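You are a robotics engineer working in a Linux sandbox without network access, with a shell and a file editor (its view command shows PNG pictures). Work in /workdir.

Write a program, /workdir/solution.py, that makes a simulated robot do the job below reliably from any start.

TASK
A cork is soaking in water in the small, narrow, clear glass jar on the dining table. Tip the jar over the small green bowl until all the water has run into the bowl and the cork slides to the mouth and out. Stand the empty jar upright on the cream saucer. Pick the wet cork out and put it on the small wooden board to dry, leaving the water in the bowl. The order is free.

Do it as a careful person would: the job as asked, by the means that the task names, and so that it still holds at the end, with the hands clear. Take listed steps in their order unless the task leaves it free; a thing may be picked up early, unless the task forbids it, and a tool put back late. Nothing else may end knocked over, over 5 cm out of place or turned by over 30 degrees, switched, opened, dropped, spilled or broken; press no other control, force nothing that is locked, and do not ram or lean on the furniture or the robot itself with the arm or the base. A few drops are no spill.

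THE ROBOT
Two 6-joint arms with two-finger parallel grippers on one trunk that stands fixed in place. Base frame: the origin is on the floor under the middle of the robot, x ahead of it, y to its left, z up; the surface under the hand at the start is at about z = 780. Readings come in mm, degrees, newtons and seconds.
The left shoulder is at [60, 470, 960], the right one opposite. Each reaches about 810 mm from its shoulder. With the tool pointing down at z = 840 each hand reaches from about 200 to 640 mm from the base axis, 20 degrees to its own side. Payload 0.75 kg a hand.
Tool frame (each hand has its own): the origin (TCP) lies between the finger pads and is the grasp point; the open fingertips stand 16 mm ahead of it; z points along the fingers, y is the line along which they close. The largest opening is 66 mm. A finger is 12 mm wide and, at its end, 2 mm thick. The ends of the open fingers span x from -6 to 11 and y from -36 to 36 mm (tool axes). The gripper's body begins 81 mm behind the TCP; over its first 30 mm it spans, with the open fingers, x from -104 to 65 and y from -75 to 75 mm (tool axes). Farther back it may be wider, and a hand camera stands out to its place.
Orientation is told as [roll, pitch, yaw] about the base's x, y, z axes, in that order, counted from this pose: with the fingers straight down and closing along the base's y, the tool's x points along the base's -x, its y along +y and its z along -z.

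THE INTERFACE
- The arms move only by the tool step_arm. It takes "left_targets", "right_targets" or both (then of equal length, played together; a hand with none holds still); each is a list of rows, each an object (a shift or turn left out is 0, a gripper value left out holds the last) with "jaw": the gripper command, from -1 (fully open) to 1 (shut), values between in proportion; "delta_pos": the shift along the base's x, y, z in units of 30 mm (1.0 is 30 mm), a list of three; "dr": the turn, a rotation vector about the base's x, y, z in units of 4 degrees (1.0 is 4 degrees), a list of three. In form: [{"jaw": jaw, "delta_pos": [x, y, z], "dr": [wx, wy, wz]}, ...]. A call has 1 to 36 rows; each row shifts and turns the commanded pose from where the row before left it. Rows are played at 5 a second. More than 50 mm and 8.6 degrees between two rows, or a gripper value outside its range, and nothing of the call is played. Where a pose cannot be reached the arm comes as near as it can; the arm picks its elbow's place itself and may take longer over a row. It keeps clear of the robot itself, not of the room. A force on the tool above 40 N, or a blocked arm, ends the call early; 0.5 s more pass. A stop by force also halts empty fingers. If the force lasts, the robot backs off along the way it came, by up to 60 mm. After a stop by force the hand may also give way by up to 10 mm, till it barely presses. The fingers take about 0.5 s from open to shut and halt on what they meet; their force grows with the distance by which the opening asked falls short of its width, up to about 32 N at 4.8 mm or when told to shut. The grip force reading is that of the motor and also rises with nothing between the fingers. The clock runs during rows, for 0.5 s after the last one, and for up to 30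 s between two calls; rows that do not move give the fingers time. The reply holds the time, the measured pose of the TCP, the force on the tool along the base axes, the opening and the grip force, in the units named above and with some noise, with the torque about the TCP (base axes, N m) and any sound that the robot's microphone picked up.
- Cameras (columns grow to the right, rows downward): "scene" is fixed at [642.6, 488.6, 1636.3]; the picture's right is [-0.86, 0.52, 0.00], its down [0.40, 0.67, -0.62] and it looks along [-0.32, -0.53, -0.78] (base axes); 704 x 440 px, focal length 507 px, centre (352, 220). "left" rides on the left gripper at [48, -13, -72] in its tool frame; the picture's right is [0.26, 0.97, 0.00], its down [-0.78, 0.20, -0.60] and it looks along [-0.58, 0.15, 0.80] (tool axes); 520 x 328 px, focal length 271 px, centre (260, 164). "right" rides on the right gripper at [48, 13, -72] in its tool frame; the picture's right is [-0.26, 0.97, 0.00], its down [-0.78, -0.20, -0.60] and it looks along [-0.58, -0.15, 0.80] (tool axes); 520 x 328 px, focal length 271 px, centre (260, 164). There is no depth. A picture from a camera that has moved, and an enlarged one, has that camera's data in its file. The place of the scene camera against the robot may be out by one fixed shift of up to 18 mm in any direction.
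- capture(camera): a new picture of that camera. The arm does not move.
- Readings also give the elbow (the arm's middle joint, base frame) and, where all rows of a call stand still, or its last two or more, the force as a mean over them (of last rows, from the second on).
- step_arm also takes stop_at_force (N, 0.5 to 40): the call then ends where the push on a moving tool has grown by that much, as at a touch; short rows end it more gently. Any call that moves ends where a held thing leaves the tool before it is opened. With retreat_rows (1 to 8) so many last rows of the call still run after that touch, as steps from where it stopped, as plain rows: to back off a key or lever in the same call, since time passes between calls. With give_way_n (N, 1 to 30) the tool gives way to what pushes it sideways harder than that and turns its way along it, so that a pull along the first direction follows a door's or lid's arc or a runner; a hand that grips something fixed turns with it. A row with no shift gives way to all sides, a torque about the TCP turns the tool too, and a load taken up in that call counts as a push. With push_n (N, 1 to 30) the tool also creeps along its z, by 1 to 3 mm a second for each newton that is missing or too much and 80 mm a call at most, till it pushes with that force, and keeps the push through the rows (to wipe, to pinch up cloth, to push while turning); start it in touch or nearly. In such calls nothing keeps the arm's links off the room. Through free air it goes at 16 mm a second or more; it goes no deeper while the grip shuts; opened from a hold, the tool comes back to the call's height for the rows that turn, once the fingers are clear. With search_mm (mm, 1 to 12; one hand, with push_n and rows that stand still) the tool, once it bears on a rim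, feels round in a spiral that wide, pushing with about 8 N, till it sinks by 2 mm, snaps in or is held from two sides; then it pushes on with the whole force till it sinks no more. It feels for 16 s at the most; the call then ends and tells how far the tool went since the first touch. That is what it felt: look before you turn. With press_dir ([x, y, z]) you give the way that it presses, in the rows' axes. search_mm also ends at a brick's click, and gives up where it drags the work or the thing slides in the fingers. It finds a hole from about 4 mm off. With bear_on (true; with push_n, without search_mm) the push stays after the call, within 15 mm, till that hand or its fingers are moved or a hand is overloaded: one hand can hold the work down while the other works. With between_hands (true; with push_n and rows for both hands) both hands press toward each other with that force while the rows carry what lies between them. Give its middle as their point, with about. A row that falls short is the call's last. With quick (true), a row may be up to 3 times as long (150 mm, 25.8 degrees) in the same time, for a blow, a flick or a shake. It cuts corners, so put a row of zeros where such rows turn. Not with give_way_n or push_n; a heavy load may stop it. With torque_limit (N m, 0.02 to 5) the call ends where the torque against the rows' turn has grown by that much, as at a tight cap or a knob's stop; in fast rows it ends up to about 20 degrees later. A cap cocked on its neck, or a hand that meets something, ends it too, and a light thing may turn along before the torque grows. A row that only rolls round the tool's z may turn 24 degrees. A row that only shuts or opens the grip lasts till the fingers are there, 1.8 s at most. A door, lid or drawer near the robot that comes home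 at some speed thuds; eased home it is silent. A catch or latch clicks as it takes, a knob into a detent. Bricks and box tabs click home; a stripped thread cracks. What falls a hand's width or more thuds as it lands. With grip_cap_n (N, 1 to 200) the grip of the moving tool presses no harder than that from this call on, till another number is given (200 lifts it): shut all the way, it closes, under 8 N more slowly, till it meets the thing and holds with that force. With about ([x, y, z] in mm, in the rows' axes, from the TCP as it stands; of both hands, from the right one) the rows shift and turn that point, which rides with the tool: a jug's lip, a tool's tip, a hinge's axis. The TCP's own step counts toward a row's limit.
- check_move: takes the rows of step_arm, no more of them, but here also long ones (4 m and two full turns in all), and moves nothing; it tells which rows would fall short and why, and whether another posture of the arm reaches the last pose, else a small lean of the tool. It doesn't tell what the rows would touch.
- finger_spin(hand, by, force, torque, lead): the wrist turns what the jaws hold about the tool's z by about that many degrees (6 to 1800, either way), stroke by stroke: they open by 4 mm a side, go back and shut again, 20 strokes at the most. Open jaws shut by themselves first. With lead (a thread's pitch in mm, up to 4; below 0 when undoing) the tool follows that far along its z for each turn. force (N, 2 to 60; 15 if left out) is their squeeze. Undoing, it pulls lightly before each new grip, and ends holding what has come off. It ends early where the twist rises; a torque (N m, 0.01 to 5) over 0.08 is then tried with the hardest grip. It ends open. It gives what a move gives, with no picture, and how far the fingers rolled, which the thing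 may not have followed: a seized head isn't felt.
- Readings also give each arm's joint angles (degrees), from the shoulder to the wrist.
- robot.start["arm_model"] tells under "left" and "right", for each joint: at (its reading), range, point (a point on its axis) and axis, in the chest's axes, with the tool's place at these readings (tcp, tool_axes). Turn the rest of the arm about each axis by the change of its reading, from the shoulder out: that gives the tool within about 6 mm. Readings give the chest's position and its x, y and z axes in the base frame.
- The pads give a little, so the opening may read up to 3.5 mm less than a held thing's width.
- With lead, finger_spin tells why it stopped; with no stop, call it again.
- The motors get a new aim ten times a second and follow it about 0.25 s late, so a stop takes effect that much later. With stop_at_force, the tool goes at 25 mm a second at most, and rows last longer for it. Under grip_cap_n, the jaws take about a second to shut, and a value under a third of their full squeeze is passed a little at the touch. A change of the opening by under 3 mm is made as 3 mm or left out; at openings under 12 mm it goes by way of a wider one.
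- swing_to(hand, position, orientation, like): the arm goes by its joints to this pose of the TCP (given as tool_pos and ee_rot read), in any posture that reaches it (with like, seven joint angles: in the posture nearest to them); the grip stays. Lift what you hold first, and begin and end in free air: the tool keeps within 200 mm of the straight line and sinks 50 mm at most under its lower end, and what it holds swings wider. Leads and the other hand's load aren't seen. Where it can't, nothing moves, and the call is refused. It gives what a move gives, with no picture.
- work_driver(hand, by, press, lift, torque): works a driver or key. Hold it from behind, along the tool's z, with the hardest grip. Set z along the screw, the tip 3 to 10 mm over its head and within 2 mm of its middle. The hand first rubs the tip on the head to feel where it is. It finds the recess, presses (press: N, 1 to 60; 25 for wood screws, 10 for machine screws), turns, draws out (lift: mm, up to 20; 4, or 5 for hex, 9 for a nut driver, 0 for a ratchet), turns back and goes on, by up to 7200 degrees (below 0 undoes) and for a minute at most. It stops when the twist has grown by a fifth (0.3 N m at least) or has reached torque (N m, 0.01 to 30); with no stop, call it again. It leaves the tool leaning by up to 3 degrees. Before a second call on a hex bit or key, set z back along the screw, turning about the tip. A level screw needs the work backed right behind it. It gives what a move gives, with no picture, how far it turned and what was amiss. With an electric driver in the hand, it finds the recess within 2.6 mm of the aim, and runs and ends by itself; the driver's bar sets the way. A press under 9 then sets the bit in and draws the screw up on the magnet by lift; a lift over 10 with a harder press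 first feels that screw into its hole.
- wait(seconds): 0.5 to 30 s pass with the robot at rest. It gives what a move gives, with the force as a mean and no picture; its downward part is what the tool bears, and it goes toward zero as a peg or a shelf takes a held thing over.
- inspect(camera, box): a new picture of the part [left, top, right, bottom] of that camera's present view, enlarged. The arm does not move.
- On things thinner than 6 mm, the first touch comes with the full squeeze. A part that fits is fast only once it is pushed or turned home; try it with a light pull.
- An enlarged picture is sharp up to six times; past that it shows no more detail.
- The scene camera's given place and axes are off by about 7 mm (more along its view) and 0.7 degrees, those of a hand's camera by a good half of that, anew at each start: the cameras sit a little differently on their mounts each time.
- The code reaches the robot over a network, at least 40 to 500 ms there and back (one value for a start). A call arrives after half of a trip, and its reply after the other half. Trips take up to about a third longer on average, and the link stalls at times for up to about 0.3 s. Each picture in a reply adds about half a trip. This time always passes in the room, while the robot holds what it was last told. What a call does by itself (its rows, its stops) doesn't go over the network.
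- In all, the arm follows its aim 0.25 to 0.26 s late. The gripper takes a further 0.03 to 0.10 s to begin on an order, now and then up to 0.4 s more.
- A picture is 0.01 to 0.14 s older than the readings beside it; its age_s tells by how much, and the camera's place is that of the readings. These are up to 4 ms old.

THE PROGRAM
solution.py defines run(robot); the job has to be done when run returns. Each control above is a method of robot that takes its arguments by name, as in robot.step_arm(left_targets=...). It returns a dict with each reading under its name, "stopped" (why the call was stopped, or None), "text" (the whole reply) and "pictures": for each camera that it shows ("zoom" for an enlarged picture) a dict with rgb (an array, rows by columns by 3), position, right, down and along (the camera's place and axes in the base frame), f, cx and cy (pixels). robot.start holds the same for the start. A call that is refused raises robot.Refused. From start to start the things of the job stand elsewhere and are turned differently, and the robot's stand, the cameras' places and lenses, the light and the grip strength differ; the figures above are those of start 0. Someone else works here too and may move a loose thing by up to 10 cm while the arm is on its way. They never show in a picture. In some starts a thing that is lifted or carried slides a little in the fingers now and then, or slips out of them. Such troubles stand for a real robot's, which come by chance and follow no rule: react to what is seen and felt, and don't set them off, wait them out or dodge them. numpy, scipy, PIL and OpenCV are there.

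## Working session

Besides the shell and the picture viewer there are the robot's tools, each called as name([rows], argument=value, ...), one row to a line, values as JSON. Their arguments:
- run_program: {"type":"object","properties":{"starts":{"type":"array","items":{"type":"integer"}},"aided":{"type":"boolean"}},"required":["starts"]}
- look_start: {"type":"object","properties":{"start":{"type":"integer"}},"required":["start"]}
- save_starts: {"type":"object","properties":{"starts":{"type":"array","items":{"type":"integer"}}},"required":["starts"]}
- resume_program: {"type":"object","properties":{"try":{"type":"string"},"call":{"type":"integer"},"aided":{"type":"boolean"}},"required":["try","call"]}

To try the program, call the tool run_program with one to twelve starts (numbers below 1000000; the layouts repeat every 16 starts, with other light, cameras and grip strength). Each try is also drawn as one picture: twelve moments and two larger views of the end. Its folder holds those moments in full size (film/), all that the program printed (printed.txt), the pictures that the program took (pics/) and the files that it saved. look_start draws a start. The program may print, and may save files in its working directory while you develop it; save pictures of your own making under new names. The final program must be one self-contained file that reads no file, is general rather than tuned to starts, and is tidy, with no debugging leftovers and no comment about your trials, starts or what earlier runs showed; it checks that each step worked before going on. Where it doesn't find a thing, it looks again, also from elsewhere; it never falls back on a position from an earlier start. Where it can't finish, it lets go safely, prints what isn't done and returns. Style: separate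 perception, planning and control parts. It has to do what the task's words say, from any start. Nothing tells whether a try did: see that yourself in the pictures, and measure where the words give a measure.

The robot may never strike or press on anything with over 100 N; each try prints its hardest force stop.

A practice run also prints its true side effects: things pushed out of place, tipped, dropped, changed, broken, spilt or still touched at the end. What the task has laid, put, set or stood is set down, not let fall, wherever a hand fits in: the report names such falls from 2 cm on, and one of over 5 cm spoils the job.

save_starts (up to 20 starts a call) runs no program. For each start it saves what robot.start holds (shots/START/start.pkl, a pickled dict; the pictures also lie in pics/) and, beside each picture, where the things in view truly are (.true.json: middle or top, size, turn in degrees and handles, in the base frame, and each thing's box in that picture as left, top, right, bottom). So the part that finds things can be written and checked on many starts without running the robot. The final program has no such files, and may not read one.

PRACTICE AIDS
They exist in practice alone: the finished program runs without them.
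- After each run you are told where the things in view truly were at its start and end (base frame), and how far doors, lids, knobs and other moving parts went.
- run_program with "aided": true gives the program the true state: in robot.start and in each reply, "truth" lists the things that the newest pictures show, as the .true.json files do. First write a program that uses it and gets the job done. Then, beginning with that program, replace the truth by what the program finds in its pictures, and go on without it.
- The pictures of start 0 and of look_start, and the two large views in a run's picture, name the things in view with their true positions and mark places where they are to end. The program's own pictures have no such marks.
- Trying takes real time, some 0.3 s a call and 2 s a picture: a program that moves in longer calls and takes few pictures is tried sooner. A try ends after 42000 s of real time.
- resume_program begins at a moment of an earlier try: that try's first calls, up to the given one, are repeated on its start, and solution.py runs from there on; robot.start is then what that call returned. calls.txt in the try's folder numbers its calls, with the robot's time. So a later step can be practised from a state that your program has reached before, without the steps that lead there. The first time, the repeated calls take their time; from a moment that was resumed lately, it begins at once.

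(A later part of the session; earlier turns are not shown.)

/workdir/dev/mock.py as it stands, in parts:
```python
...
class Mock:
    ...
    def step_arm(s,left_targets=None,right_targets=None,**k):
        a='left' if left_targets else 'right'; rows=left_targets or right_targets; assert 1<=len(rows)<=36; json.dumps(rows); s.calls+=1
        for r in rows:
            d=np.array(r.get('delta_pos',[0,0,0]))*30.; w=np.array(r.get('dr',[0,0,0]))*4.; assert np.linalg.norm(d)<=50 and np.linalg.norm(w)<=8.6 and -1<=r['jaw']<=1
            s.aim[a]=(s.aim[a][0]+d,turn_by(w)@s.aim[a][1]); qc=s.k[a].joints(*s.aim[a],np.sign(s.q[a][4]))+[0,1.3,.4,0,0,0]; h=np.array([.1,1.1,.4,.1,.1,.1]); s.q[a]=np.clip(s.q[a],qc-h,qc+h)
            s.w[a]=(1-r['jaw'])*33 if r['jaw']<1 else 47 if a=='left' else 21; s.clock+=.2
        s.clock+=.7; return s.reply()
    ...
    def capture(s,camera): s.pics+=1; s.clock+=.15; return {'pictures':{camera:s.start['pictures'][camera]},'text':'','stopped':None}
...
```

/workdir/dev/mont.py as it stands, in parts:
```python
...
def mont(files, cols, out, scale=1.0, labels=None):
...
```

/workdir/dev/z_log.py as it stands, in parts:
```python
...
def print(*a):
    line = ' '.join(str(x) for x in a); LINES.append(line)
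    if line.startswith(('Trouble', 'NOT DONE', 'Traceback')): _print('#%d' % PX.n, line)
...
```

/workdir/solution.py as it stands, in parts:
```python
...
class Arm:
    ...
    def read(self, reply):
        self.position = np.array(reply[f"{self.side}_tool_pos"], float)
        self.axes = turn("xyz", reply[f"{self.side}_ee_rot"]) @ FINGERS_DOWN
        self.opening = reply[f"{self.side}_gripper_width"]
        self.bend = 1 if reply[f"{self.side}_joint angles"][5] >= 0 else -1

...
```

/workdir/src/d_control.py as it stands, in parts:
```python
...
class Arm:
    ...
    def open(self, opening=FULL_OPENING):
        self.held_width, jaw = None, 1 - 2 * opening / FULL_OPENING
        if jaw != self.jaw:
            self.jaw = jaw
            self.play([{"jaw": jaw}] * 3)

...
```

```bash
cd /workdir/dev; cat mont.py; ls ../runs/005_start19/film; cat ../runs/005_start19/calls.txt | head -30 | cut -c1-200; python - <<'E'
import pickle
L=pickle.load(open('/workdir/runs/005_start19/log.pkl','rb'))
st=L[0][1]
for t in st['truth']: print(t)
E
```

```text
import sys, numpy as np
from PIL import Image, ImageDraw
def mont(files, cols, out, scale=1.0, labels=None):
    ims=[Image.open(f).convert('RGB') if isinstance(f,str) else Image.fromarray(f) for f in files]
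    w=max(i.width for i in ims); h=max(i.height for i in ims)
    w=int(w*scale); h=int(h*scale)
    rows=(len(ims)+cols-1)//cols
    M=Image.new('RGB',(w*cols,h*rows))
    for k,i in enumerate(ims):
        i=i.resize((int(i.width*scale),int(i.height*scale)),Image.LANCZOS)
        ImageDraw.Draw(i).text((3,3),str(labels[k]) if labels else (files[k][-30:] if isinstance(files[k],str) else str(k)),fill=(255,255,0))
        M.paste(i,((k%cols)*w,(k//cols)*h))
    M.save(out)
if __name__=='__main__':
    mont(sys.argv[4:],int(sys.argv[2]),sys.argv[1],float(sys.argv[3]))
00_0s.png
01_19s.png
02_31s.png
03_49s.png
04_66s.png
05_84s.png
06_98s.png
07_118s.png
08_142s.png
09_168s.png
10_188s.png
11_209s.png
1 6.9 s step_arm
2 10.5 s swing_to
3 10.8 s capture
4 13.4 s step_arm
5 13.8 s capture
6 16.0 s step_arm
7 16.4 s capture
8 19.4 s step_arm
9 21.2 s step_arm
10 23.9 s step_arm
11 25.8 s step_arm
12 27.7 s step_arm
13 29.4 s step_arm
14 30.9 s step_arm
15 31.3 s capture
16 33.7 s step_arm
17 34.0 s capture
18 36.1 s step_arm
19 36.5 s capture
20 38.2 s step_arm
21 40.7 s step_arm
22 42.4 s step_arm
23 44.9 s step_arm
24 46.8 s step_arm
25 48.7 s step_arm
26 50.4 s step_arm
27 51.9 s step_arm
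28 52.3 s capture
29 54.6 s step_arm
30 55.0 s capture
{'name': 'glass jar', 'centre': [470.0, 120.0, 828.0], 'size': [52.0, 52.0, 95.0], 'yaw': -90.0, 'tilt': 0, 'foot_top_z': [781.0, 876.0]}
{'name': 'bowl', 'centre': [396.0, -33.0, 812.0], 'size': [140.0, 133.0, 61.0], 'yaw': 0.0, 'tilt': 0, 'foot_top_z': [781.0, 842.0]}
{'name': 'saucer', 'centre': [470.0, 280.0, 789.0], 'size': [150.0, 150.0, 17.0], 'yaw': -90.0, 'tilt': 0, 'foot_top_z': [781.0, 798.0]}
{'name': 'wooden board', 'centre': [470.0, -230.0, 791.0], 'size': [160.0, 150.0, 20.0], 'yaw': -90.0, 'tilt': 0, 'foot_top_z': [781.0, 801.0]}
```

View /workdir/runs/005_start19/film.png

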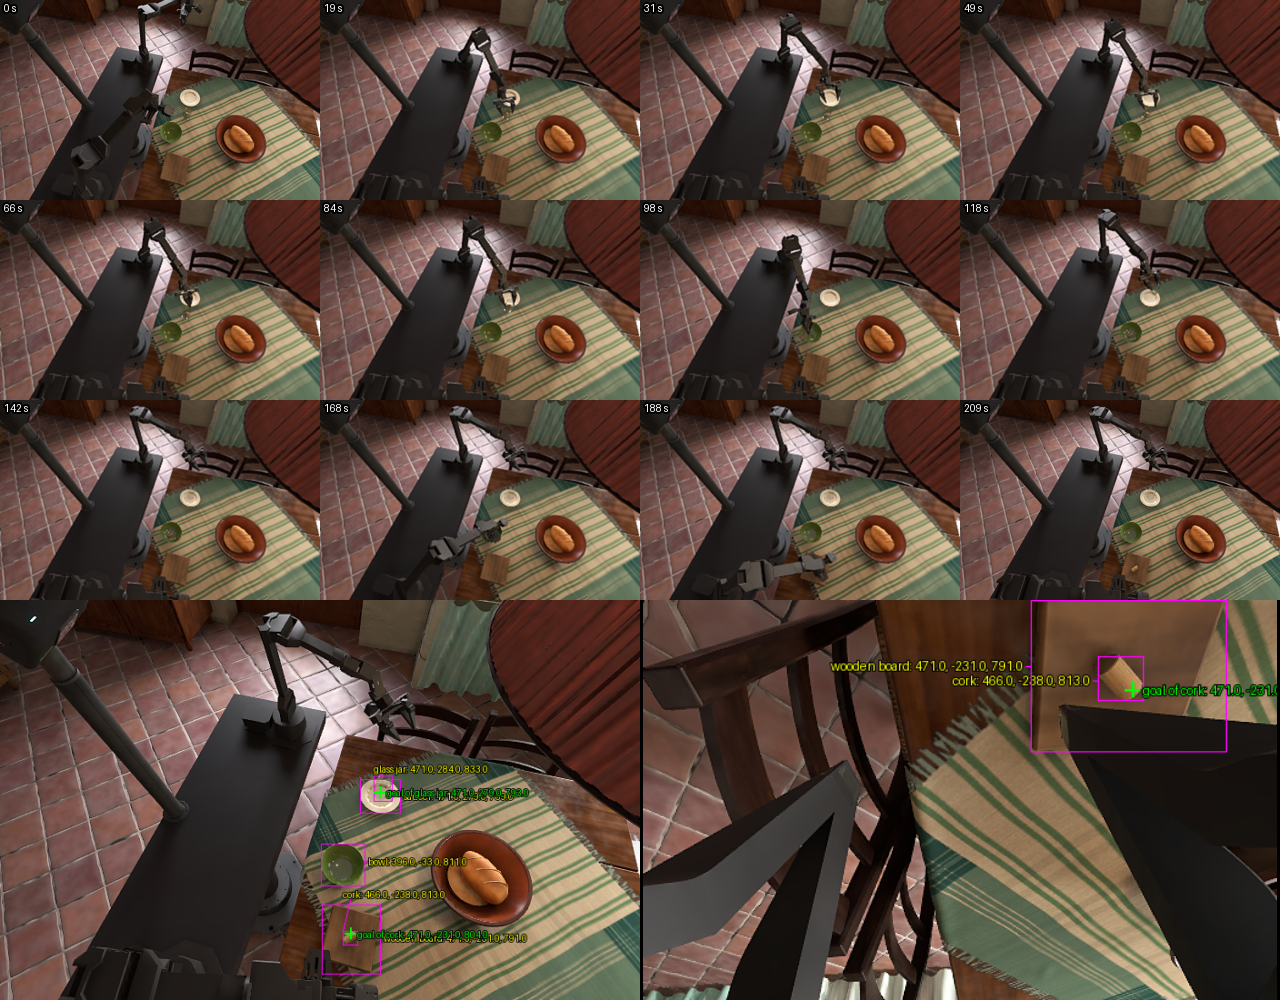

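```bash
cd /workdir/dev; cat > inhand_pics.py <<'E'
from common import *
ims=[];labs=[]
for d in sys.argv[1:]:
    LOG=pickle.load(open(f'/workdir/runs/{d}/log.pkl','rb')); w=66; n=0; row=[]
    for x in LOG:
        if x[0]=='call':
            w=x[4].get('left_gripper_width',w)
            if x[2]=='capture' and x[3]['camera']=='left' and 40<w<55: row.append(x[1])
    fs=sorted(glob.glob(f'/workdir/runs/{d}/pics/*_left.png'))
    caps=[x[1] for x in LOG if x[0]=='call' and x[2]=='capture' and x[3]['camera']=='left']
    m=dict(zip(caps,fs[1:]))
    row=[row[0],row[-4],row[-3],row[-2],row[-1]] if len(row)>=5 else (row*5)[:5]
    for c in row: ims.append(np.array(__import__('PIL.Image').Image.open(m[c]).convert('RGB'))[0:328,90:430]); labs.append(f'{d} #{c}')
mont(ims,5,'m0.png',1.0,labs)
E
python inhand_pics.py 005_start16 005_start21 005_start25 005_start29
```

```text
(no output)
```

View /workdir/dev/m0.png

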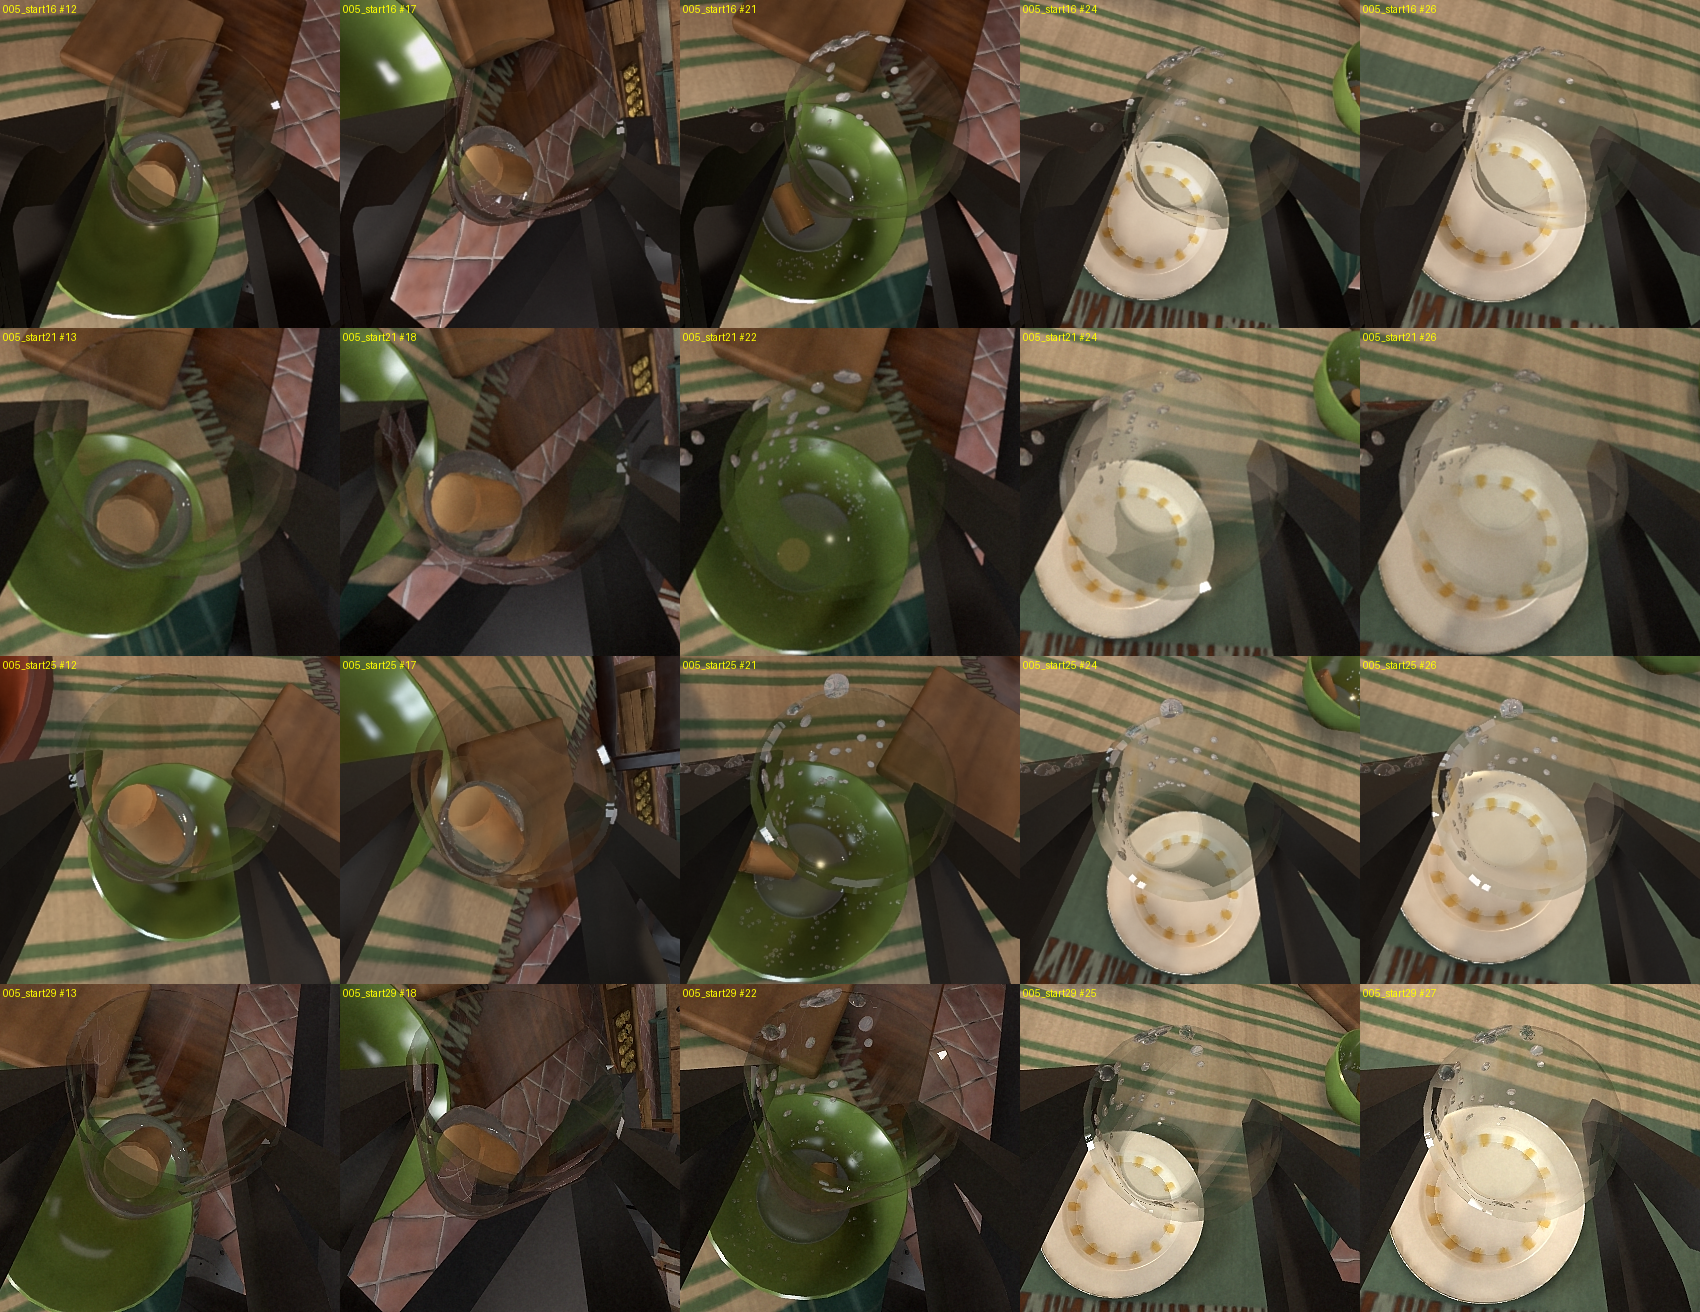

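```bash
cd /workdir/dev; sed -n 8,40p ../runs/005_start30/printed.txt | cut -c1-250; ls ../runs/005_start30/pics | grep png | head; python mont.py m0.png 3 1.0 ../runs/005_start30/pics/00[4-9]_left.png ../runs/005_start30/pics/01[0-9]_left.png ../runs/005_start30/film/0[1-2]*
```

```text
#1 r t=5.8 n=9 [ 412.  -395.3 1041. ] err [-2.1 -1.  -1.7] dq [-0.5  0.3 -0.   0.7  0.8 -0.2] way -+---- F [-11.7, -0.9, -4.9] w 65.9
      true cork [470.  20. 812.] tilt 34 yaw -92.0
      mount left [-2.6 -2.7 -2.2] 0.78
#3   find jar 1.00 b0 [443.9  18.7 775.3] yaw -8 lean [-0.3  0. ] moved [  8.  -13.1  -5.7] 0.25s
#4 l t=12.5 n=3 [443.9  18.7 947.3] err [  1.1   0.8 -21.2] dq [-0.2  2.3 -0.5 -0.9 -0.4  0.3] way +++++- F [2.4, -0.5, 5.5] w 65.9
      mount left [-2.5 -2.7 -2.5] 0.98
#5   find jar 0.87 b0 [444.9  15.  780.2] yaw -8 lean [ 1.7 -1. ] moved [ 1.  -3.7  4.9] 0.30s
#6 l t=15.3 n=1 [444.9  15.  907.2] err [ 0.2  2.1 -3.7] dq [-0.2  0.2  0.3  0.4  0.  -0.7] way +++++- F [3.2, -0.8, 4.8] w 65.9
#7   find jar 0.88 b0 [444.8  10.8 782.8] yaw -1 lean [ 0.4 -0.9] moved [-0.1 -4.2  2.6] 0.28s
#8 l t=17.7 n=1 [444.8  10.8 900.5] err [ 1.3  1.2 -0.6] dq [-0.2  0.1  0.   0.2 -0.  -0.2] way ++-++- F [-10.1, 10.5, 4.8] w 65.9
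#9 l t=20.1 n=6 [444.8  10.8 849.8] err [-3.7 -2.4 -0.8] dq [ 0.5 -0.   0.2  0.2  0.4  0.4] way ++++-- F [0.3, 2.1, 4.9] w 65.9
      true glass jar [466.  19. 828.] tilt 0 yaw -90.0
      true cork [466.  19. 812.] tilt 38 yaw -98.0
#10 jaw 46.9 32.7 [441.4, 8.3, 848.8]
      true glass jar [462.  12. 936.] tilt 1 yaw -91.0
      true cork [462.  11. 919.] tilt 39 yaw -98.0
#11 l t=24.5 n=7 [441.4   8.3 958. ] err [-4.6 -1.9 -6.4] dq [ 0.5  0.3  0.6  0.8  0.4 -0.7] way +----+ F [-0.9, -1.0, -10.1] w 46.9
   TEXT stopped in row 4 (left hand): the held thing left the tool; the commanded pose is now the measured one ['heard: thud', 'stopped in row 4 (left hand): the held thing left the tool; the commanded pose is now the measured one']
      true glass jar [480. -71. 805.] tilt 90 yaw -158.0
      true cork [487. -93. 796.] tilt 91 yaw -158.0
#13 jaw 0.0 24.1 [422.0, -58.2, 962.2]
#13 l t=28.9 n=6 [ 402.8 -129.7  963. ] err [19.2 71.5 -0.8] dq [ -5.  -10.8  19.8  11.7   6.7 -13.5] way ++---+ F [-2.3, 2.6, -3.3] w 0.0
Trouble: the left hand lost its hold.
#14 jaw 65.9 0.0 [421.7, -58.9, 963.0]
#15 l t=32.7 n=2 [421.7 -58.9 988. ] err [ 2.6 -3.8 19.8] dq [-0.  -0.6 -1.9 -0.6 -0.6  0.9] way +----+ F [-0.4, -0.4, -9.1] w 65.9
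#16 l t=34.5 n=3 [ 444.8   10.8 1028. ] err [1.1 2.5 4.4] dq [-0.2 -0.5 -0.  -0.7 -0.1  0.8] way --+--+ F [13.9, -13.4, -1.9] w 65.9
#17   find jar 0.52 b0 [448.9 -67.3 783.7] yaw -13 lean [-2.3 -0.4] moved [  4.2 -78.1   2.7] 0.32s
#18 l t=37.5 n=4 [448.9 -67.3 955.7] err [-4.9  3.6 -1.3] dq [ 0.1 -1.1  2.3  1.9  0.8 -2.1] way ++-++- F [-11.6, 14.3, 1.7] w 65.9
#19   find jar 0.46 b0 [443.9 -56.6 785.5] yaw 11 lean [-1.7 -1.5] moved [-5.  10.6  1.9] 0.25s
#20 l t=40.3 n=3 [444.  -63.7 988. ] err [ 3.2 -2.  -9.2] dq [-0.   1.4 -0.9 -0.6  0.1  0.2] way +----+ F [-0.4, 0.3, -8.6] w 65.9
#21 l t=41.9 n=2 [ 448.9  -67.3 1028. ] err [ 0.4 -0.3  1.3] dq [ 0.1  0.1 -0.7 -1.  -0.5  1.2] way +----+ F [3.5, -2.8, -7.1] w 65.9
#22   find jar 0.49 b0 [454.9 -68.9 783.8] yaw 1 lean [0.2 1.7] moved [ 5.9 -1.7  2.8] 0.26s
#23 l t=45.0 n=3 [ 521.2  -50.1 1048. ] err [-1.1 -1.5  4.1] dq [ 0.2 -0.1 -0.5 -0.3 -0.2 -0. ] way -+---+ F [-20.4, 18.5, -6.5] w 65.9
000_left.png
000_right.png
000_scene.png
004_left.png
007_left.png
009_left.png
022_left.png
025_left.png
028_left.png
031_left.pngTraceback (most recent call last):
  File "/workdir/dev/mont.py", line 15, in <module>
    mont(sys.argv[4:],int(sys.argv[2]),sys.argv[1],float(sys.argv[3]))
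    ~~~~^^^^^^^^^^^^^^^^^^^^^^^^^^^^^^^^^^^^^^^^^^^^^^^^^^^^^^^^^^^^^^
  File "/workdir/dev/mont.py", line 4, in mont
    ims=[Image.open(f).convert('RGB') if isinstance(f,str) else Image.fromarray(f) for f in files]
         ~~~~~~~~~~^^^
    fp = builtins.open(filename, "rb")
FileNotFoundError: [Errno 2] No such file or directory: '../runs/005_start30/pics/01[0-9]_left.png'
```

View /workdir/dev/m0.png

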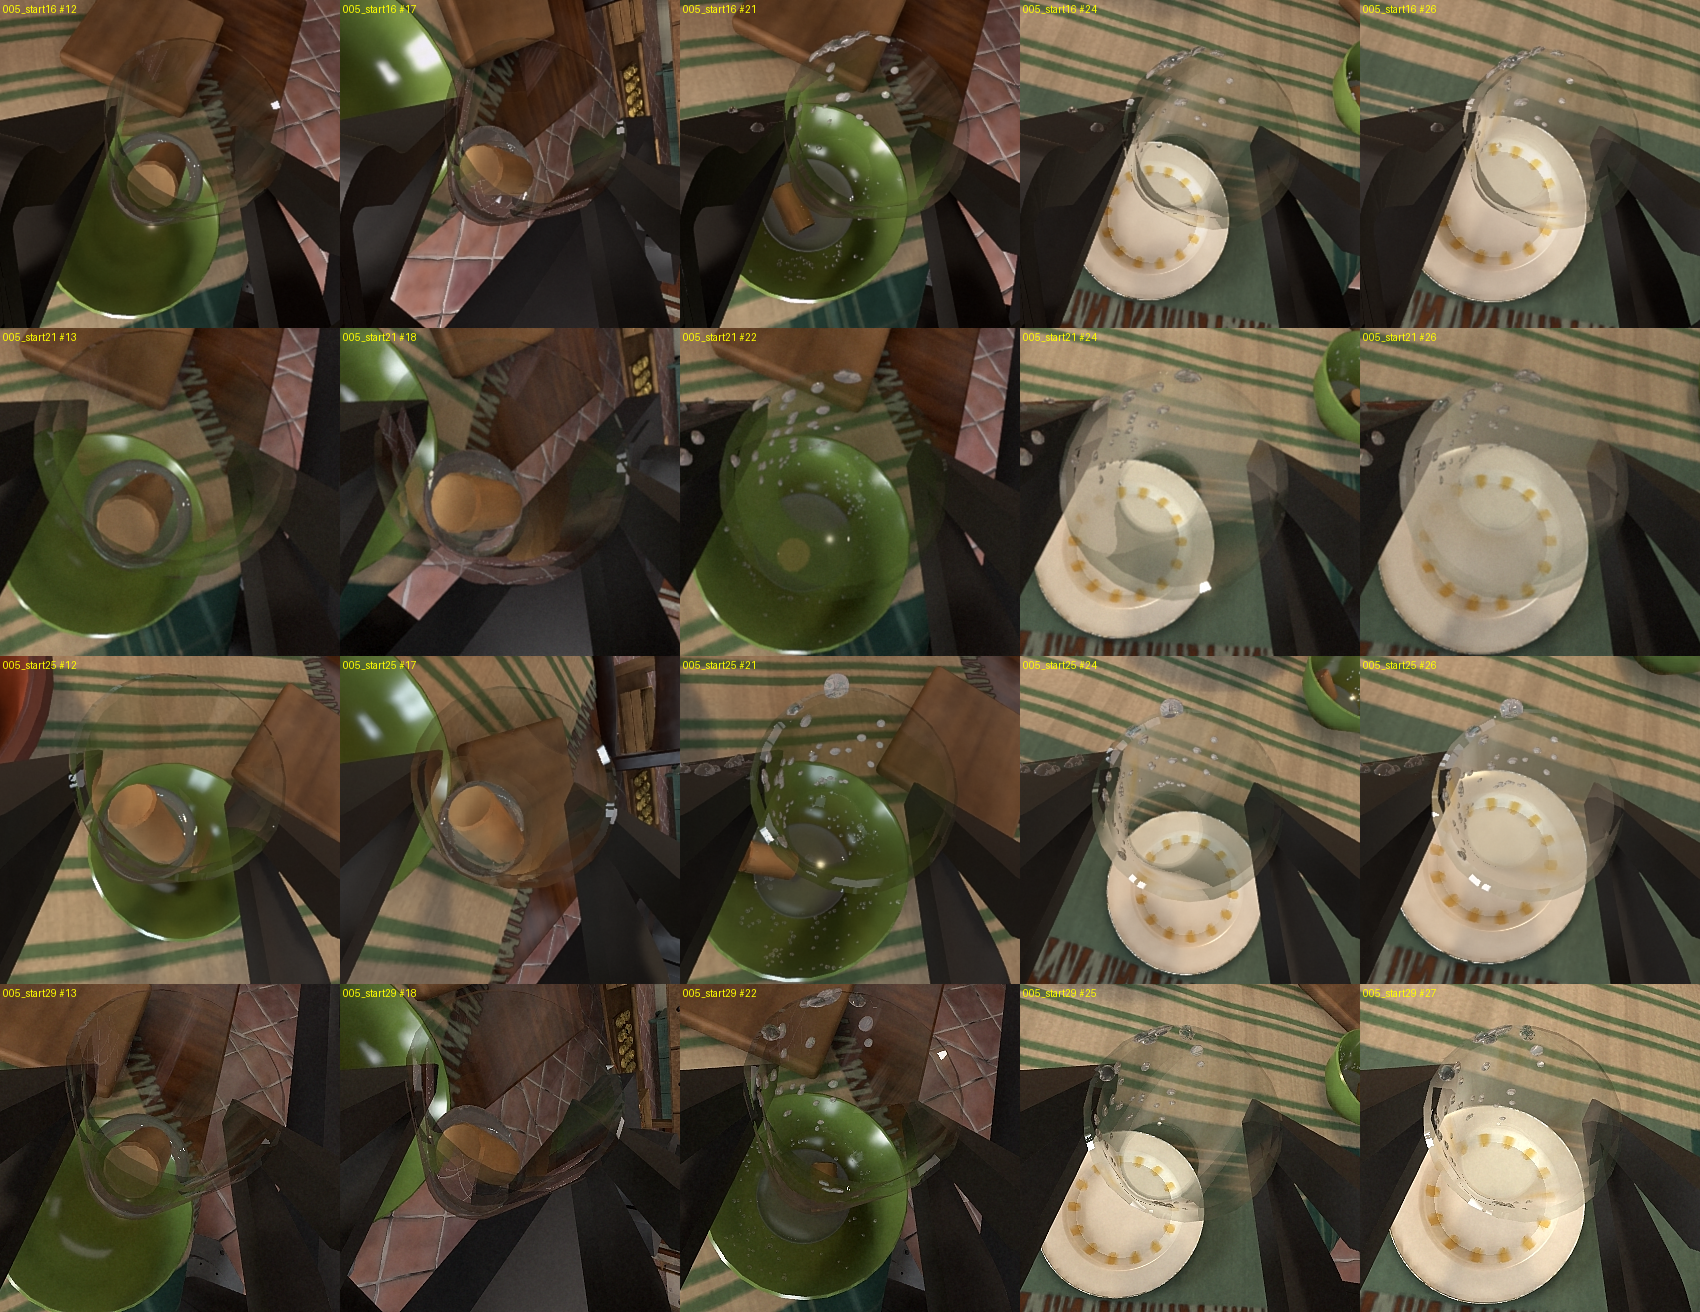

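```bash
cd /workdir; cp solution.py dev/solution_005.py; cat > dev/exp_grip.py <<'E'
import numpy as np
from scipy.spatial.transform import Rotation
np.set_printoptions(suppress=True, precision=1, linewidth=200)
def run(robot):
    def show(tag, r):
        T = {t['name']: t for t in r.get('truth', [])}; j = T.get('glass jar')
        print(tag, 't=%.1f' % r['clock'], 'tcp', r['left_tool_pos'], 'w', r['left_gripper_width'], 'gf', r['left_grip_force'], 'F', r['left_wrist_force'], 'jar', j and (j['centre'], j['tilt'], j['yaw']), r['stopped'])
    def step(tag, rows, **k):
        r = robot.step_arm(left_targets=rows, **k); show(tag, r); return r
    r = robot.start; show('start', r)
    A = Rotation.from_euler('xyz', r['left_ee_rot'], degrees=True).as_matrix() @ np.diag([-1., 1, -1])
    fwd = A[:, 2] * [1, 1, 0]; fwd /= np.linalg.norm(fwd)
    #EXP
E
cat > dev/mkexp.py <<'E'
import sys,textwrap
s=open('/workdir/dev/exp_grip.py').read().replace('    #EXP\n',textwrap.indent(sys.stdin.read(),'    '))
open('/workdir/solution.py','w').write(s)
E
python dev/mkexp.py <<'E'
step('grip', [{'jaw': 1.0}] * 3, grip_cap_n=30)
for k in range(12):
    step('up', [{'jaw': 1.0, 'delta_pos': [0, 0, 5 / 30]}])
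robot.capture(camera='left')
E
```

```text
(no output)
```

resume_program(try="005_start19", call=8, aided=true)

```text
start 19: the program ran to its end; ended at 35 s after 14 calls; force stops 0; side effects: glass jar is still touched; picture: runs/006_start19/film.png
truly, at the start (base frame, mm): glass jar middle [470.0, 120.0, 828.0], turned -90.0 degrees; bowl middle [396.0, -33.0, 812.0], turned 0.0 degrees; saucer middle [470.0, 280.0, 789.0], turned -90.0 degrees; wooden board middle [470.0, -230.0, 791.0], turned -90.0 degrees
truly, at the end (base frame, mm): glass jar middle [465.0, 122.0, 831.0], turned -85.0 degrees; bowl middle [396.0, -33.0, 812.0], turned 0.0 degrees; saucer middle [470.0, 280.0, 789.0], turned -90.0 degrees; cork middle [465.0, 123.0, 813.0], turned -116.0 degrees; wooden board middle [470.0, -230.0, 791.0], turned -90.0 degrees; terracotta bowl middle [804.0, 26.0, 836.0], turned -90.0 degrees; stale round loaf middle [803.0, 26.0, 814.0], turned -90.0 degrees; table cloth middle [796.0, 32.0, 770.0], its own corners [[264.0, 118.0, 596.0], [733.0, -459.0, 557.0], [1381.0, -61.0, 645.0], [855.0, 563.0, 601.0]], 87% lying open; bread loaf middle [816.0, 29.0, 872.0]
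start t=19.4 tcp [468.5, 121.1, 849.2] w 66.0 gf 0.0 F [1.6, -2.1, 5.3] jar ([470.0, 120.0, 828.0], 0, -90.0) None
grip t=21.2 tcp [469.3, 121.5, 848.3] w 47.3 gf 25.5 F [0.7, -0.5, 5.7] jar ([471.0, 120.0, 828.0], 0, -90.0) None
up t=22.3 tcp [468.2, 121.2, 847.8] w 47.3 gf 24.7 F [2.4, -1.6, 0.4] jar ([470.0, 120.0, 828.0], 0, -90.0) None
up t=23.4 tcp [466.9, 122.0, 848.0] w 47.3 gf 25.0 F [5.9, -3.0, -5.0] jar ([468.0, 121.0, 828.0], 0, -90.0) None
up t=24.5 tcp [466.0, 123.0, 847.9] w 47.3 gf 24.3 F [7.3, -4.4, -7.9] jar ([467.0, 122.0, 828.0], 1, -90.0) None
up t=25.6 tcp [465.3, 123.7, 848.2] w 47.3 gf 24.5 F [5.5, -1.7, -10.0] jar ([466.0, 123.0, 829.0], 1, -90.0) None
up t=26.7 tcp [464.2, 123.9, 850.6] w 47.3 gf 25.2 F [7.3, -4.5, -11.2] jar ([465.0, 123.0, 831.0], 1, -90.0) None
up t=27.8 tcp [463.5, 124.1, 855.6] w 47.3 gf 24.3 F [6.1, -2.6, -10.7] jar ([465.0, 123.0, 836.0], 2, -90.0) None
up t=28.9 tcp [462.8, 124.3, 859.4] w 47.3 gf 24.6 F [2.0, -0.8, -10.3] jar ([464.0, 123.0, 840.0], 2, -90.0) None
up t=30.0 tcp [462.9, 124.3, 864.0] w 47.3 gf 25.0 F [3.9, -2.0, -10.8] jar ([464.0, 123.0, 844.0], 2, -90.0) None
up t=31.2 tcp [463.3, 124.1, 867.2] w 47.3 gf 25.1 F [0.4, 0.0, -10.1] jar ([464.0, 123.0, 848.0], 2, -90.0) None
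up t=32.3 tcp [463.4, 124.1, 873.2] w 47.3 gf 24.4 F [0.7, 1.0, -10.4] jar ([464.0, 123.0, 853.0], 2, -90.0) None
up t=33.4 tcp [464.0, 124.3, 880.4] w 48.6 gf 0.3 F [2.6, -1.8, -9.4] jar ([466.0, 122.0, 829.0], 3, -85.0) None
up t=34.5 tcp [463.3, 124.5, 883.9] w 47.6 gf 24.7 F [2.9, 0.1, -10.0] jar ([465.0, 122.0, 831.0], 0, -85.0) None
```

```bash
cd /workdir; python - <<'E'
import pickle,numpy as np
L=pickle.load(open('/workdir/runs/005_start30/log.pkl','rb'))
for x in L:
    if x[0]=='call' and x[1] in (11,12): print(x[1],[(np.round(np.array(r.get('delta_pos',[0]*3))*30,1).tolist(),np.round(np.array(r.get('dr',[0]*3))*4,1).tolist()) for r in x[3]['left_targets']], x[4]['clock'], x[4]['left_tool_pos'])
E
python dev/mkexp.py <<'E'
for k in range(14):
    step('go', [{'jaw': 1.0, 'delta_pos': [-3 / 30, -10 / 30, 0]}])
robot.capture(camera='left')
E
```

```text
11 [([-1.1, -4.7, 25.3], [-1.4, -1.2, 0.1]), ([2.2, -2.1, 20.1], [-0.5, -0.5, -0.0]), ([-0.8, 0.7, 22.1], [-0.0, -0.0, -0.0]), ([-0.9, 0.7, 24.5], [-0.1, -0.0, -0.0]), ([-0.9, 0.6, 22.1], [-0.0, -0.0, -0.0]), ([-0.6, 0.5, 15.3], [-0.0, -0.0, -0.0]), ([-0.2, 0.2, 5.4], [-0.0, -0.0, -0.0]), ([0, 0, 0], [0, 0, 0])] 24.5 [436.8, 6.4, 951.6]
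12 [([-1.9, -9.5, -20.0], [1.4, 1.4, -0.7]), ([-6.4, -24.8, 2.4], [-0.1, -0.1, -1.8]), ([-4.1, -17.1, 1.8], [-0.1, -0.1, -1.3]), ([-4.7, -16.7, 1.5], [-0.0, -0.1, -1.2]), ([-4.1, -17.2, 1.9], [-0.1, -0.1, -1.3]), ([-4.7, -16.5, 1.4], [0.0, -0.1, -1.2]), ([-3.0, -12.6, 1.4], [-0.1, -0.0, -0.9]), ([-3.4, -12.0, 1.1], [0.0, -0.1, -0.9]), ([-2.4, -9.0, 0.9], [-0.0, -0.0, -0.7]), ([0, 0, 0], [0, 0, 0])] 26.9 [422.0, -58.2, 962.2]
```

resume_program(try="005_start30", call=11, aided=true)

```text
start 30: the program ran to its end; ended at 43 s after 15 calls; force stops 0; side effects: glass jar was dropped, not set down; picture: runs/007_start30/film.png
truly, at the start (base frame, mm): glass jar middle [470.0, 20.0, 828.0], turned -90.0 degrees; bowl middle [404.0, -142.0, 811.0], turned 74.0 degrees; saucer middle [470.0, 180.0, 789.0], turned -90.0 degrees; wooden board middle [470.0, -330.0, 791.0], turned -90.0 degrees
truly, at the end (base frame, mm): glass jar middle [473.0, -39.0, 828.0], turned -58.0 degrees; bowl middle [404.0, -142.0, 811.0], turned 74.0 degrees; saucer middle [470.0, 180.0, 789.0], turned -90.0 degrees; wooden board middle [470.0, -330.0, 791.0], turned -90.0 degrees; terracotta bowl middle [804.0, -74.0, 836.0], turned -90.0 degrees; bread loaf middle [816.0, -71.0, 872.0]; stale round loaf middle [803.0, -74.0, 814.0], turned -90.0 degrees; table cloth middle [796.0, -68.0, 770.0], its own corners [[264.0, 18.0, 596.0], [733.0, -559.0, 557.0], [1381.0, -161.0, 645.0], [855.0, 463.0, 601.0]], 87% lying open
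start t=24.5 tcp [436.9, 6.1, 951.3] w 46.9 gf 33.1 F [0.9, -1.3, -10.2] jar ([462.0, 12.0, 936.0], 1, -91.0) None
go t=25.6 tcp [434.0, -2.7, 959.7] w 48.1 gf 0.1 F [-0.9, 3.1, -5.8] jar ([461.0, -3.0, 842.0], 20, -93.0) None
go t=27.2 tcp [434.2, -6.0, 963.4] w 0.0 gf 25.9 F [-1.0, -0.5, 0.4] jar ([473.0, -39.0, 828.0], 0, -58.0) stopped in row 1 (left hand): the held thing left the tool; the commanded pose is now the measured one
go t=28.4 tcp [430.2, -12.8, 967.7] w 0.0 gf 25.3 F [-9.9, 11.6, 0.9] jar ([473.0, -39.0, 828.0], 0, -58.0) None
go t=29.6 tcp [426.2, -23.2, 969.0] w 0.0 gf 25.8 F [-9.0, 12.6, 1.8] jar ([473.0, -39.0, 828.0], 0, -58.0) None
go t=30.8 tcp [424.2, -33.1, 968.7] w 0.0 gf 25.7 F [-9.3, 12.1, 2.1] jar ([473.0, -39.0, 828.0], 0, -58.0) None
go t=32.0 tcp [420.8, -42.8, 967.6] w 0.0 gf 26.2 F [-8.8, 13.4, 1.5] jar ([473.0, -39.0, 828.0], 0, -58.0) None
go t=33.4 tcp [418.4, -52.7, 966.5] w 0.0 gf 25.8 F [-9.5, 13.0, 1.1] jar ([473.0, -39.0, 828.0], 0, -58.0) None
go t=34.5 tcp [414.6, -62.6, 966.5] w 0.0 gf 26.2 F [-9.3, 12.9, 1.5] jar ([473.0, -39.0, 828.0], 0, -58.0) None
go t=35.8 tcp [411.8, -73.1, 966.3] w 0.0 gf 25.7 F [-9.5, 13.5, 1.8] jar ([473.0, -39.0, 828.0], 0, -58.0) None
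go t=37.0 tcp [409.4, -82.3, 965.2] w 0.0 gf 26.4 F [-10.1, 14.2, 2.0] jar ([473.0, -39.0, 828.0], 0, -58.0) None
go t=38.2 tcp [407.4, -93.7, 965.9] w 0.0 gf 25.6 F [-11.4, 15.0, 1.0] jar ([473.0, -39.0, 828.0], 0, -58.0) None
go t=39.4 tcp [405.6, -103.2, 966.6] w 0.0 gf 25.7 F [-12.7, 15.2, -0.6] jar ([473.0, -39.0, 828.0], 0, -58.0) None
go t=40.5 tcp [402.1, -113.3, 966.3] w 0.0 gf 25.8 F [-11.9, 17.0, -0.6] jar ([473.0, -39.0, 828.0], 0, -58.0) None
go t=41.8 tcp [399.3, -122.6, 966.3] w 0.0 gf 25.6 F [-11.9, 17.6, -0.7] jar ([473.0, -39.0, 828.0], 0, -58.0) None
```

```bash
cd /workdir/dev; cp solution_005.py ../solution.py; grep -n "def jar_axes" -A45 src_004/c_plan.py; cat t_plan.py; cat mock.py
```

```text
86:def jar_axes(kin, place, swerve, dip=JAR_DIP, roll=0.0):
87-    """The side grip, camera uppermost. The swerve from the shoulder's bearing keeps the wrist bent."""
88-    return tool_axes(kin.bearing(place) + kin.mirror * swerve, dip, 180 + kin.mirror * roll)
89-
90-
91-def drawn_in(kin, position, axes, bend):
92-    """The pose, brought as much nearer to the shoulder as it takes to reach it with ease."""
93-    for back in range(0, 130, 10):
94-        nearer = position - back * level(kin.bearing(position))
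95-        if kin.slack(nearer, axes, bend) > 8:
96-            return nearer, axes
97-    return position, axes
98-
99-
100-def upright_jar_pose(kin, foot, height, things):
101-    """The hand's pose that much over its grip on a jar standing at the foot."""
102-    position = foot + JAR_GRIP_HEIGHT * UP
103-
104-    def merit(swerve):
105-        axes = jar_axes(kin, foot, swerve)
106-        slack = min(kin.slack(position + lift * UP, axes, JAR_BEND) for lift in (0, 100))
107-        return min(slack, headroom(hand_points(FULL_OPENING) @ axes.T + position, things), 12)
108-
109-    axes = jar_axes(kin, foot, max(SWERVES, key=merit))
110-    return drawn_in(kin, position + height * UP, axes, JAR_BEND) if height > 60 else (position + height * UP, axes)
111-
112-
113-def pour_pose(kin, bowl, swerve, roll, last_dip):
114-    """The lowest safe pose at that roll with the jar's lip near the middle of the bowl."""
115-    jar_up = tool_axes(0, JAR_DIP, 180)[2]
116-    dip = np.interp(roll, [60, 175], [JAR_DIP, last_dip])
117-    axes = jar_axes(kin, bowl.place, swerve, dip, roll)
118-    tilt = np.arccos(min(1.0, (axes @ jar_up)[2]))
119-    flow = level(heading_of(jar_axes(kin, bowl.place, swerve, dip, max(roll, 60)) @ jar_up))
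120-    lip = (JAR_HEIGHT - JAR_GRIP_HEIGHT) * axes @ jar_up + JAR_RADIUS * (flow * np.cos(tilt) - UP * np.sin(tilt))
121-    position = bowl.place + flow * np.interp(np.degrees(tilt), [0, 70], [JAR_RADIUS, -10]) - lip
122-    points = np.vstack([hand_points(2 * JAR_RADIUS), GRIPPED_JAR]) @ axes.T + position
123-    rim_error = bowl.place[2] - TABLE_Z
124-    return position + (20 + rim_error - headroom(points, [bowl])) * UP, axes
125-
126-
127-def pour_path(kin, bowl, last_dip=10.0):
128-    """Poses, one for each row, that turn the jar mouth down: slowly while the water runs."""
129-    def slack(swerve):
130-        return min(min(kin.slack(*pour_pose(kin, bowl, swerve, roll, last_dip), JAR_BEND)
131-                       for roll in np.linspace(0, 175, 8)), 10)
from common import *
import kin as K0
r=pickle.load(open('/workdir/shots/0/start.pkl','rb'))
for side in ('left','right'):
    k=Kinematics(r,side); k0=K0.Kin(r,side); print(k.signs,k0.sign,k.mirror,k.upper,k.fore,k.hand,k.crank,k0.crank)
    print(k.joints(r[side+'_tool_pos'],gt.rot_of(r[side+'_ee_rot']),1),r[side+'_joint angles'])
L=Kinematics(r,'left'); R=Kinematics(r,'right')
for s in range(16):
    TT=json.load(open(f'/workdir/shots/{s}/pics/000_scene.true.json'))['things']; T={t['name']:at_height(t['centre'],781) for t in TT}
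    sg=lambda sh:Sighting(sh,T[NAMES[sh.name]],0,1,np.zeros(2))
    things=[sg(x) for x in (BOWL,SAUCER,BOARD)]
    t0=time.process_time()
    p,a=upright_jar_pose(L,T['glass jar'],0,things); p2,a2=upright_jar_pose(L,T['saucer']+5*UP,0,things)
    t1=time.process_time(); P=pour_path(L,things[0]); t2=time.process_time()
    sw=lambda a,p:heading_of(a[:,2])-L.bearing(p)
    pc,ac=overhead_pose(R,T['bowl']+17*UP,150)
    print(s,'jar sw %.0f slack %.0f'%(sw(a,p),L.slack(p,a,-1)),'saucer sw %.0f slack %.0f'%(sw(a2,p2),L.slack(p2,a2,-1)),'pour sw %.0f slack %.0f z %.0f %.0f %.0f'%(sw(P[0][1],T['bowl']),min(L.slack(*x,-1) for x in P),P[0][0][2],min(x[0][2] for x in P),P[-1][0][2]),'cork dist %.0f tilt %.0f slack %.0f'%(apart(T['bowl'],R.shoulder),np.degrees(np.arccos(-ac[2,2])),R.slack(pc,ac,1)),'%.2f %.2f'%(t1-t0,t2-t1))
for p,a in P[::2]: print(p-T['bowl'],L.joints(p,a,-1),np.degrees(np.arccos((a@tool_axes(0,33,180)[2])[2])))
"""kinematic mock: friction joints, perception replaced by truth"""
from common import *
import S as M
class Mock:
    class Refused(Exception): pass
    def __init__(s,n):
        s.start=pickle.load(open(f'/workdir/shots/{n}/start.pkl','rb')); TT=json.load(open(f'/workdir/shots/{n}/pics/000_scene.true.json'))['things']
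        T={t['name']:at_height(t['centre'],781) for t in TT}; s.T={k:T[v] for k,v in NAMES.items() if v in T}; s.T['cork']=s.T['bowl']+[8,5,5]; s.yaw=37.*n
        s.k={a:Kinematics(s.start,a) for a in('left','right')}; s.aim={a:(np.array(s.start[a+'_tool_pos']),gt.rot_of(s.start[a+'_ee_rot'])) for a in s.k}
        s.q={a:s.k[a].joints(*s.aim[a],1) for a in s.k}; s.w={a:65.9 for a in s.k}; s.clock=0; s.calls=0; s.pics=0; s.floor={'left':-1e9,'right':-1e9}; s.poured=0; s.shares=[.5,0.]
    def reply(s):
        r={'stopped':None,'text':'','clock':s.clock}
        for a in s.k:
            p,R=s.k[a].pose(s.q[a]); fl=s.floor_at(a,p); p[2]=max(p[2],fl)
            r[a+'_tool_pos']=p; r[a+'_ee_rot']=Rotation.from_matrix(R@FINGERS_DOWN).as_euler('xyz',degrees=True); r[a+'_gripper_width']=s.w[a]; r[a+'_joint angles']=np.insert(s.q[a],2,0); r[a+'_grip_force']=0; r[a+'_wrist_force']=np.zeros(3)
        return r
    def floor_at(s,a,p):
        if a=='left': return (853 if apart(p,s.T['saucer'])<40 else 848) if s.w[a]<50 else 0
        return 820 if apart(p,s.T['board'])<70 else 803
    def step_arm(s,left_targets=None,right_targets=None,**k):
        a='left' if left_targets else 'right'; rows=left_targets or right_targets; assert 1<=len(rows)<=36; json.dumps(rows); s.calls+=1
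        for r in rows:
            d=np.array(r.get('delta_pos',[0,0,0]))*30.; w=np.array(r.get('dr',[0,0,0]))*4.; assert np.linalg.norm(d)<=50 and np.linalg.norm(w)<=8.6 and -1<=r['jaw']<=1
            s.aim[a]=(s.aim[a][0]+d,turn_by(w)@s.aim[a][1]); qc=s.k[a].joints(*s.aim[a],np.sign(s.q[a][4]))+[0,1.3,.4,0,0,0]; h=np.array([.1,1.1,.4,.1,.1,.1]); s.q[a]=np.clip(s.q[a],qc-h,qc+h)
            s.w[a]=(1-r['jaw'])*33 if r['jaw']<1 else 47 if a=='left' else 21; s.clock+=.2
        s.clock+=.7; return s.reply()
    def swing_to(s,hand,position,orientation,like):
        json.dumps([position,orientation,like]); s.aim[hand]=(np.array(position),gt.rot_of(orientation)); s.q[hand]=s.k[hand].joints(*s.aim[hand],np.sign(like[5]))+[0,1,0,0,0,0]; s.clock+=3.4; s.calls+=1; return s.reply()
    def wait(s,seconds): s.clock+=seconds; return s.reply()
    def capture(s,camera): s.pics+=1; s.clock+=.15; return {'pictures':{camera:s.start['pictures'][camera]},'text':'','stopped':None}
def fake(view,shape,near,radius,lean=(0,0),**k):
    p=R.T[shape.name]
    if shape.name=='cork' and apart(near,R.T['board'])<80: p=R.T['board']+20*UP
    if shape.name=='jar' and apart(near,R.T['saucer'])<20: p=R.T['saucer']+5*UP
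    return Sighting(shape,shape.bodies[0],p+np.random.randn(3)*1,R.yaw,.9 if apart(p,near)<=radius else .1,np.zeros(2))
M.find=fake; M.cork_share=lambda v,p:R.shares.pop(0) if R.shares else 0.
if len(sys.argv)>1:
    exec(open('/workdir/dev/z_log.py').read().replace("pickle.dump(LOG, open('log.pkl', 'wb'))","pass"),M.__dict__)
for n in ([int(sys.argv[1])] if len(sys.argv)>1 else range(16)):
    R=Mock(n); M.print=print if len(sys.argv)>1 else lambda *a:None if a[0].startswith('Done') else print(*a); M.run(R); print(n,'clock %.0f calls %d pics %d'%(R.clock,R.calls,R.pics))
```

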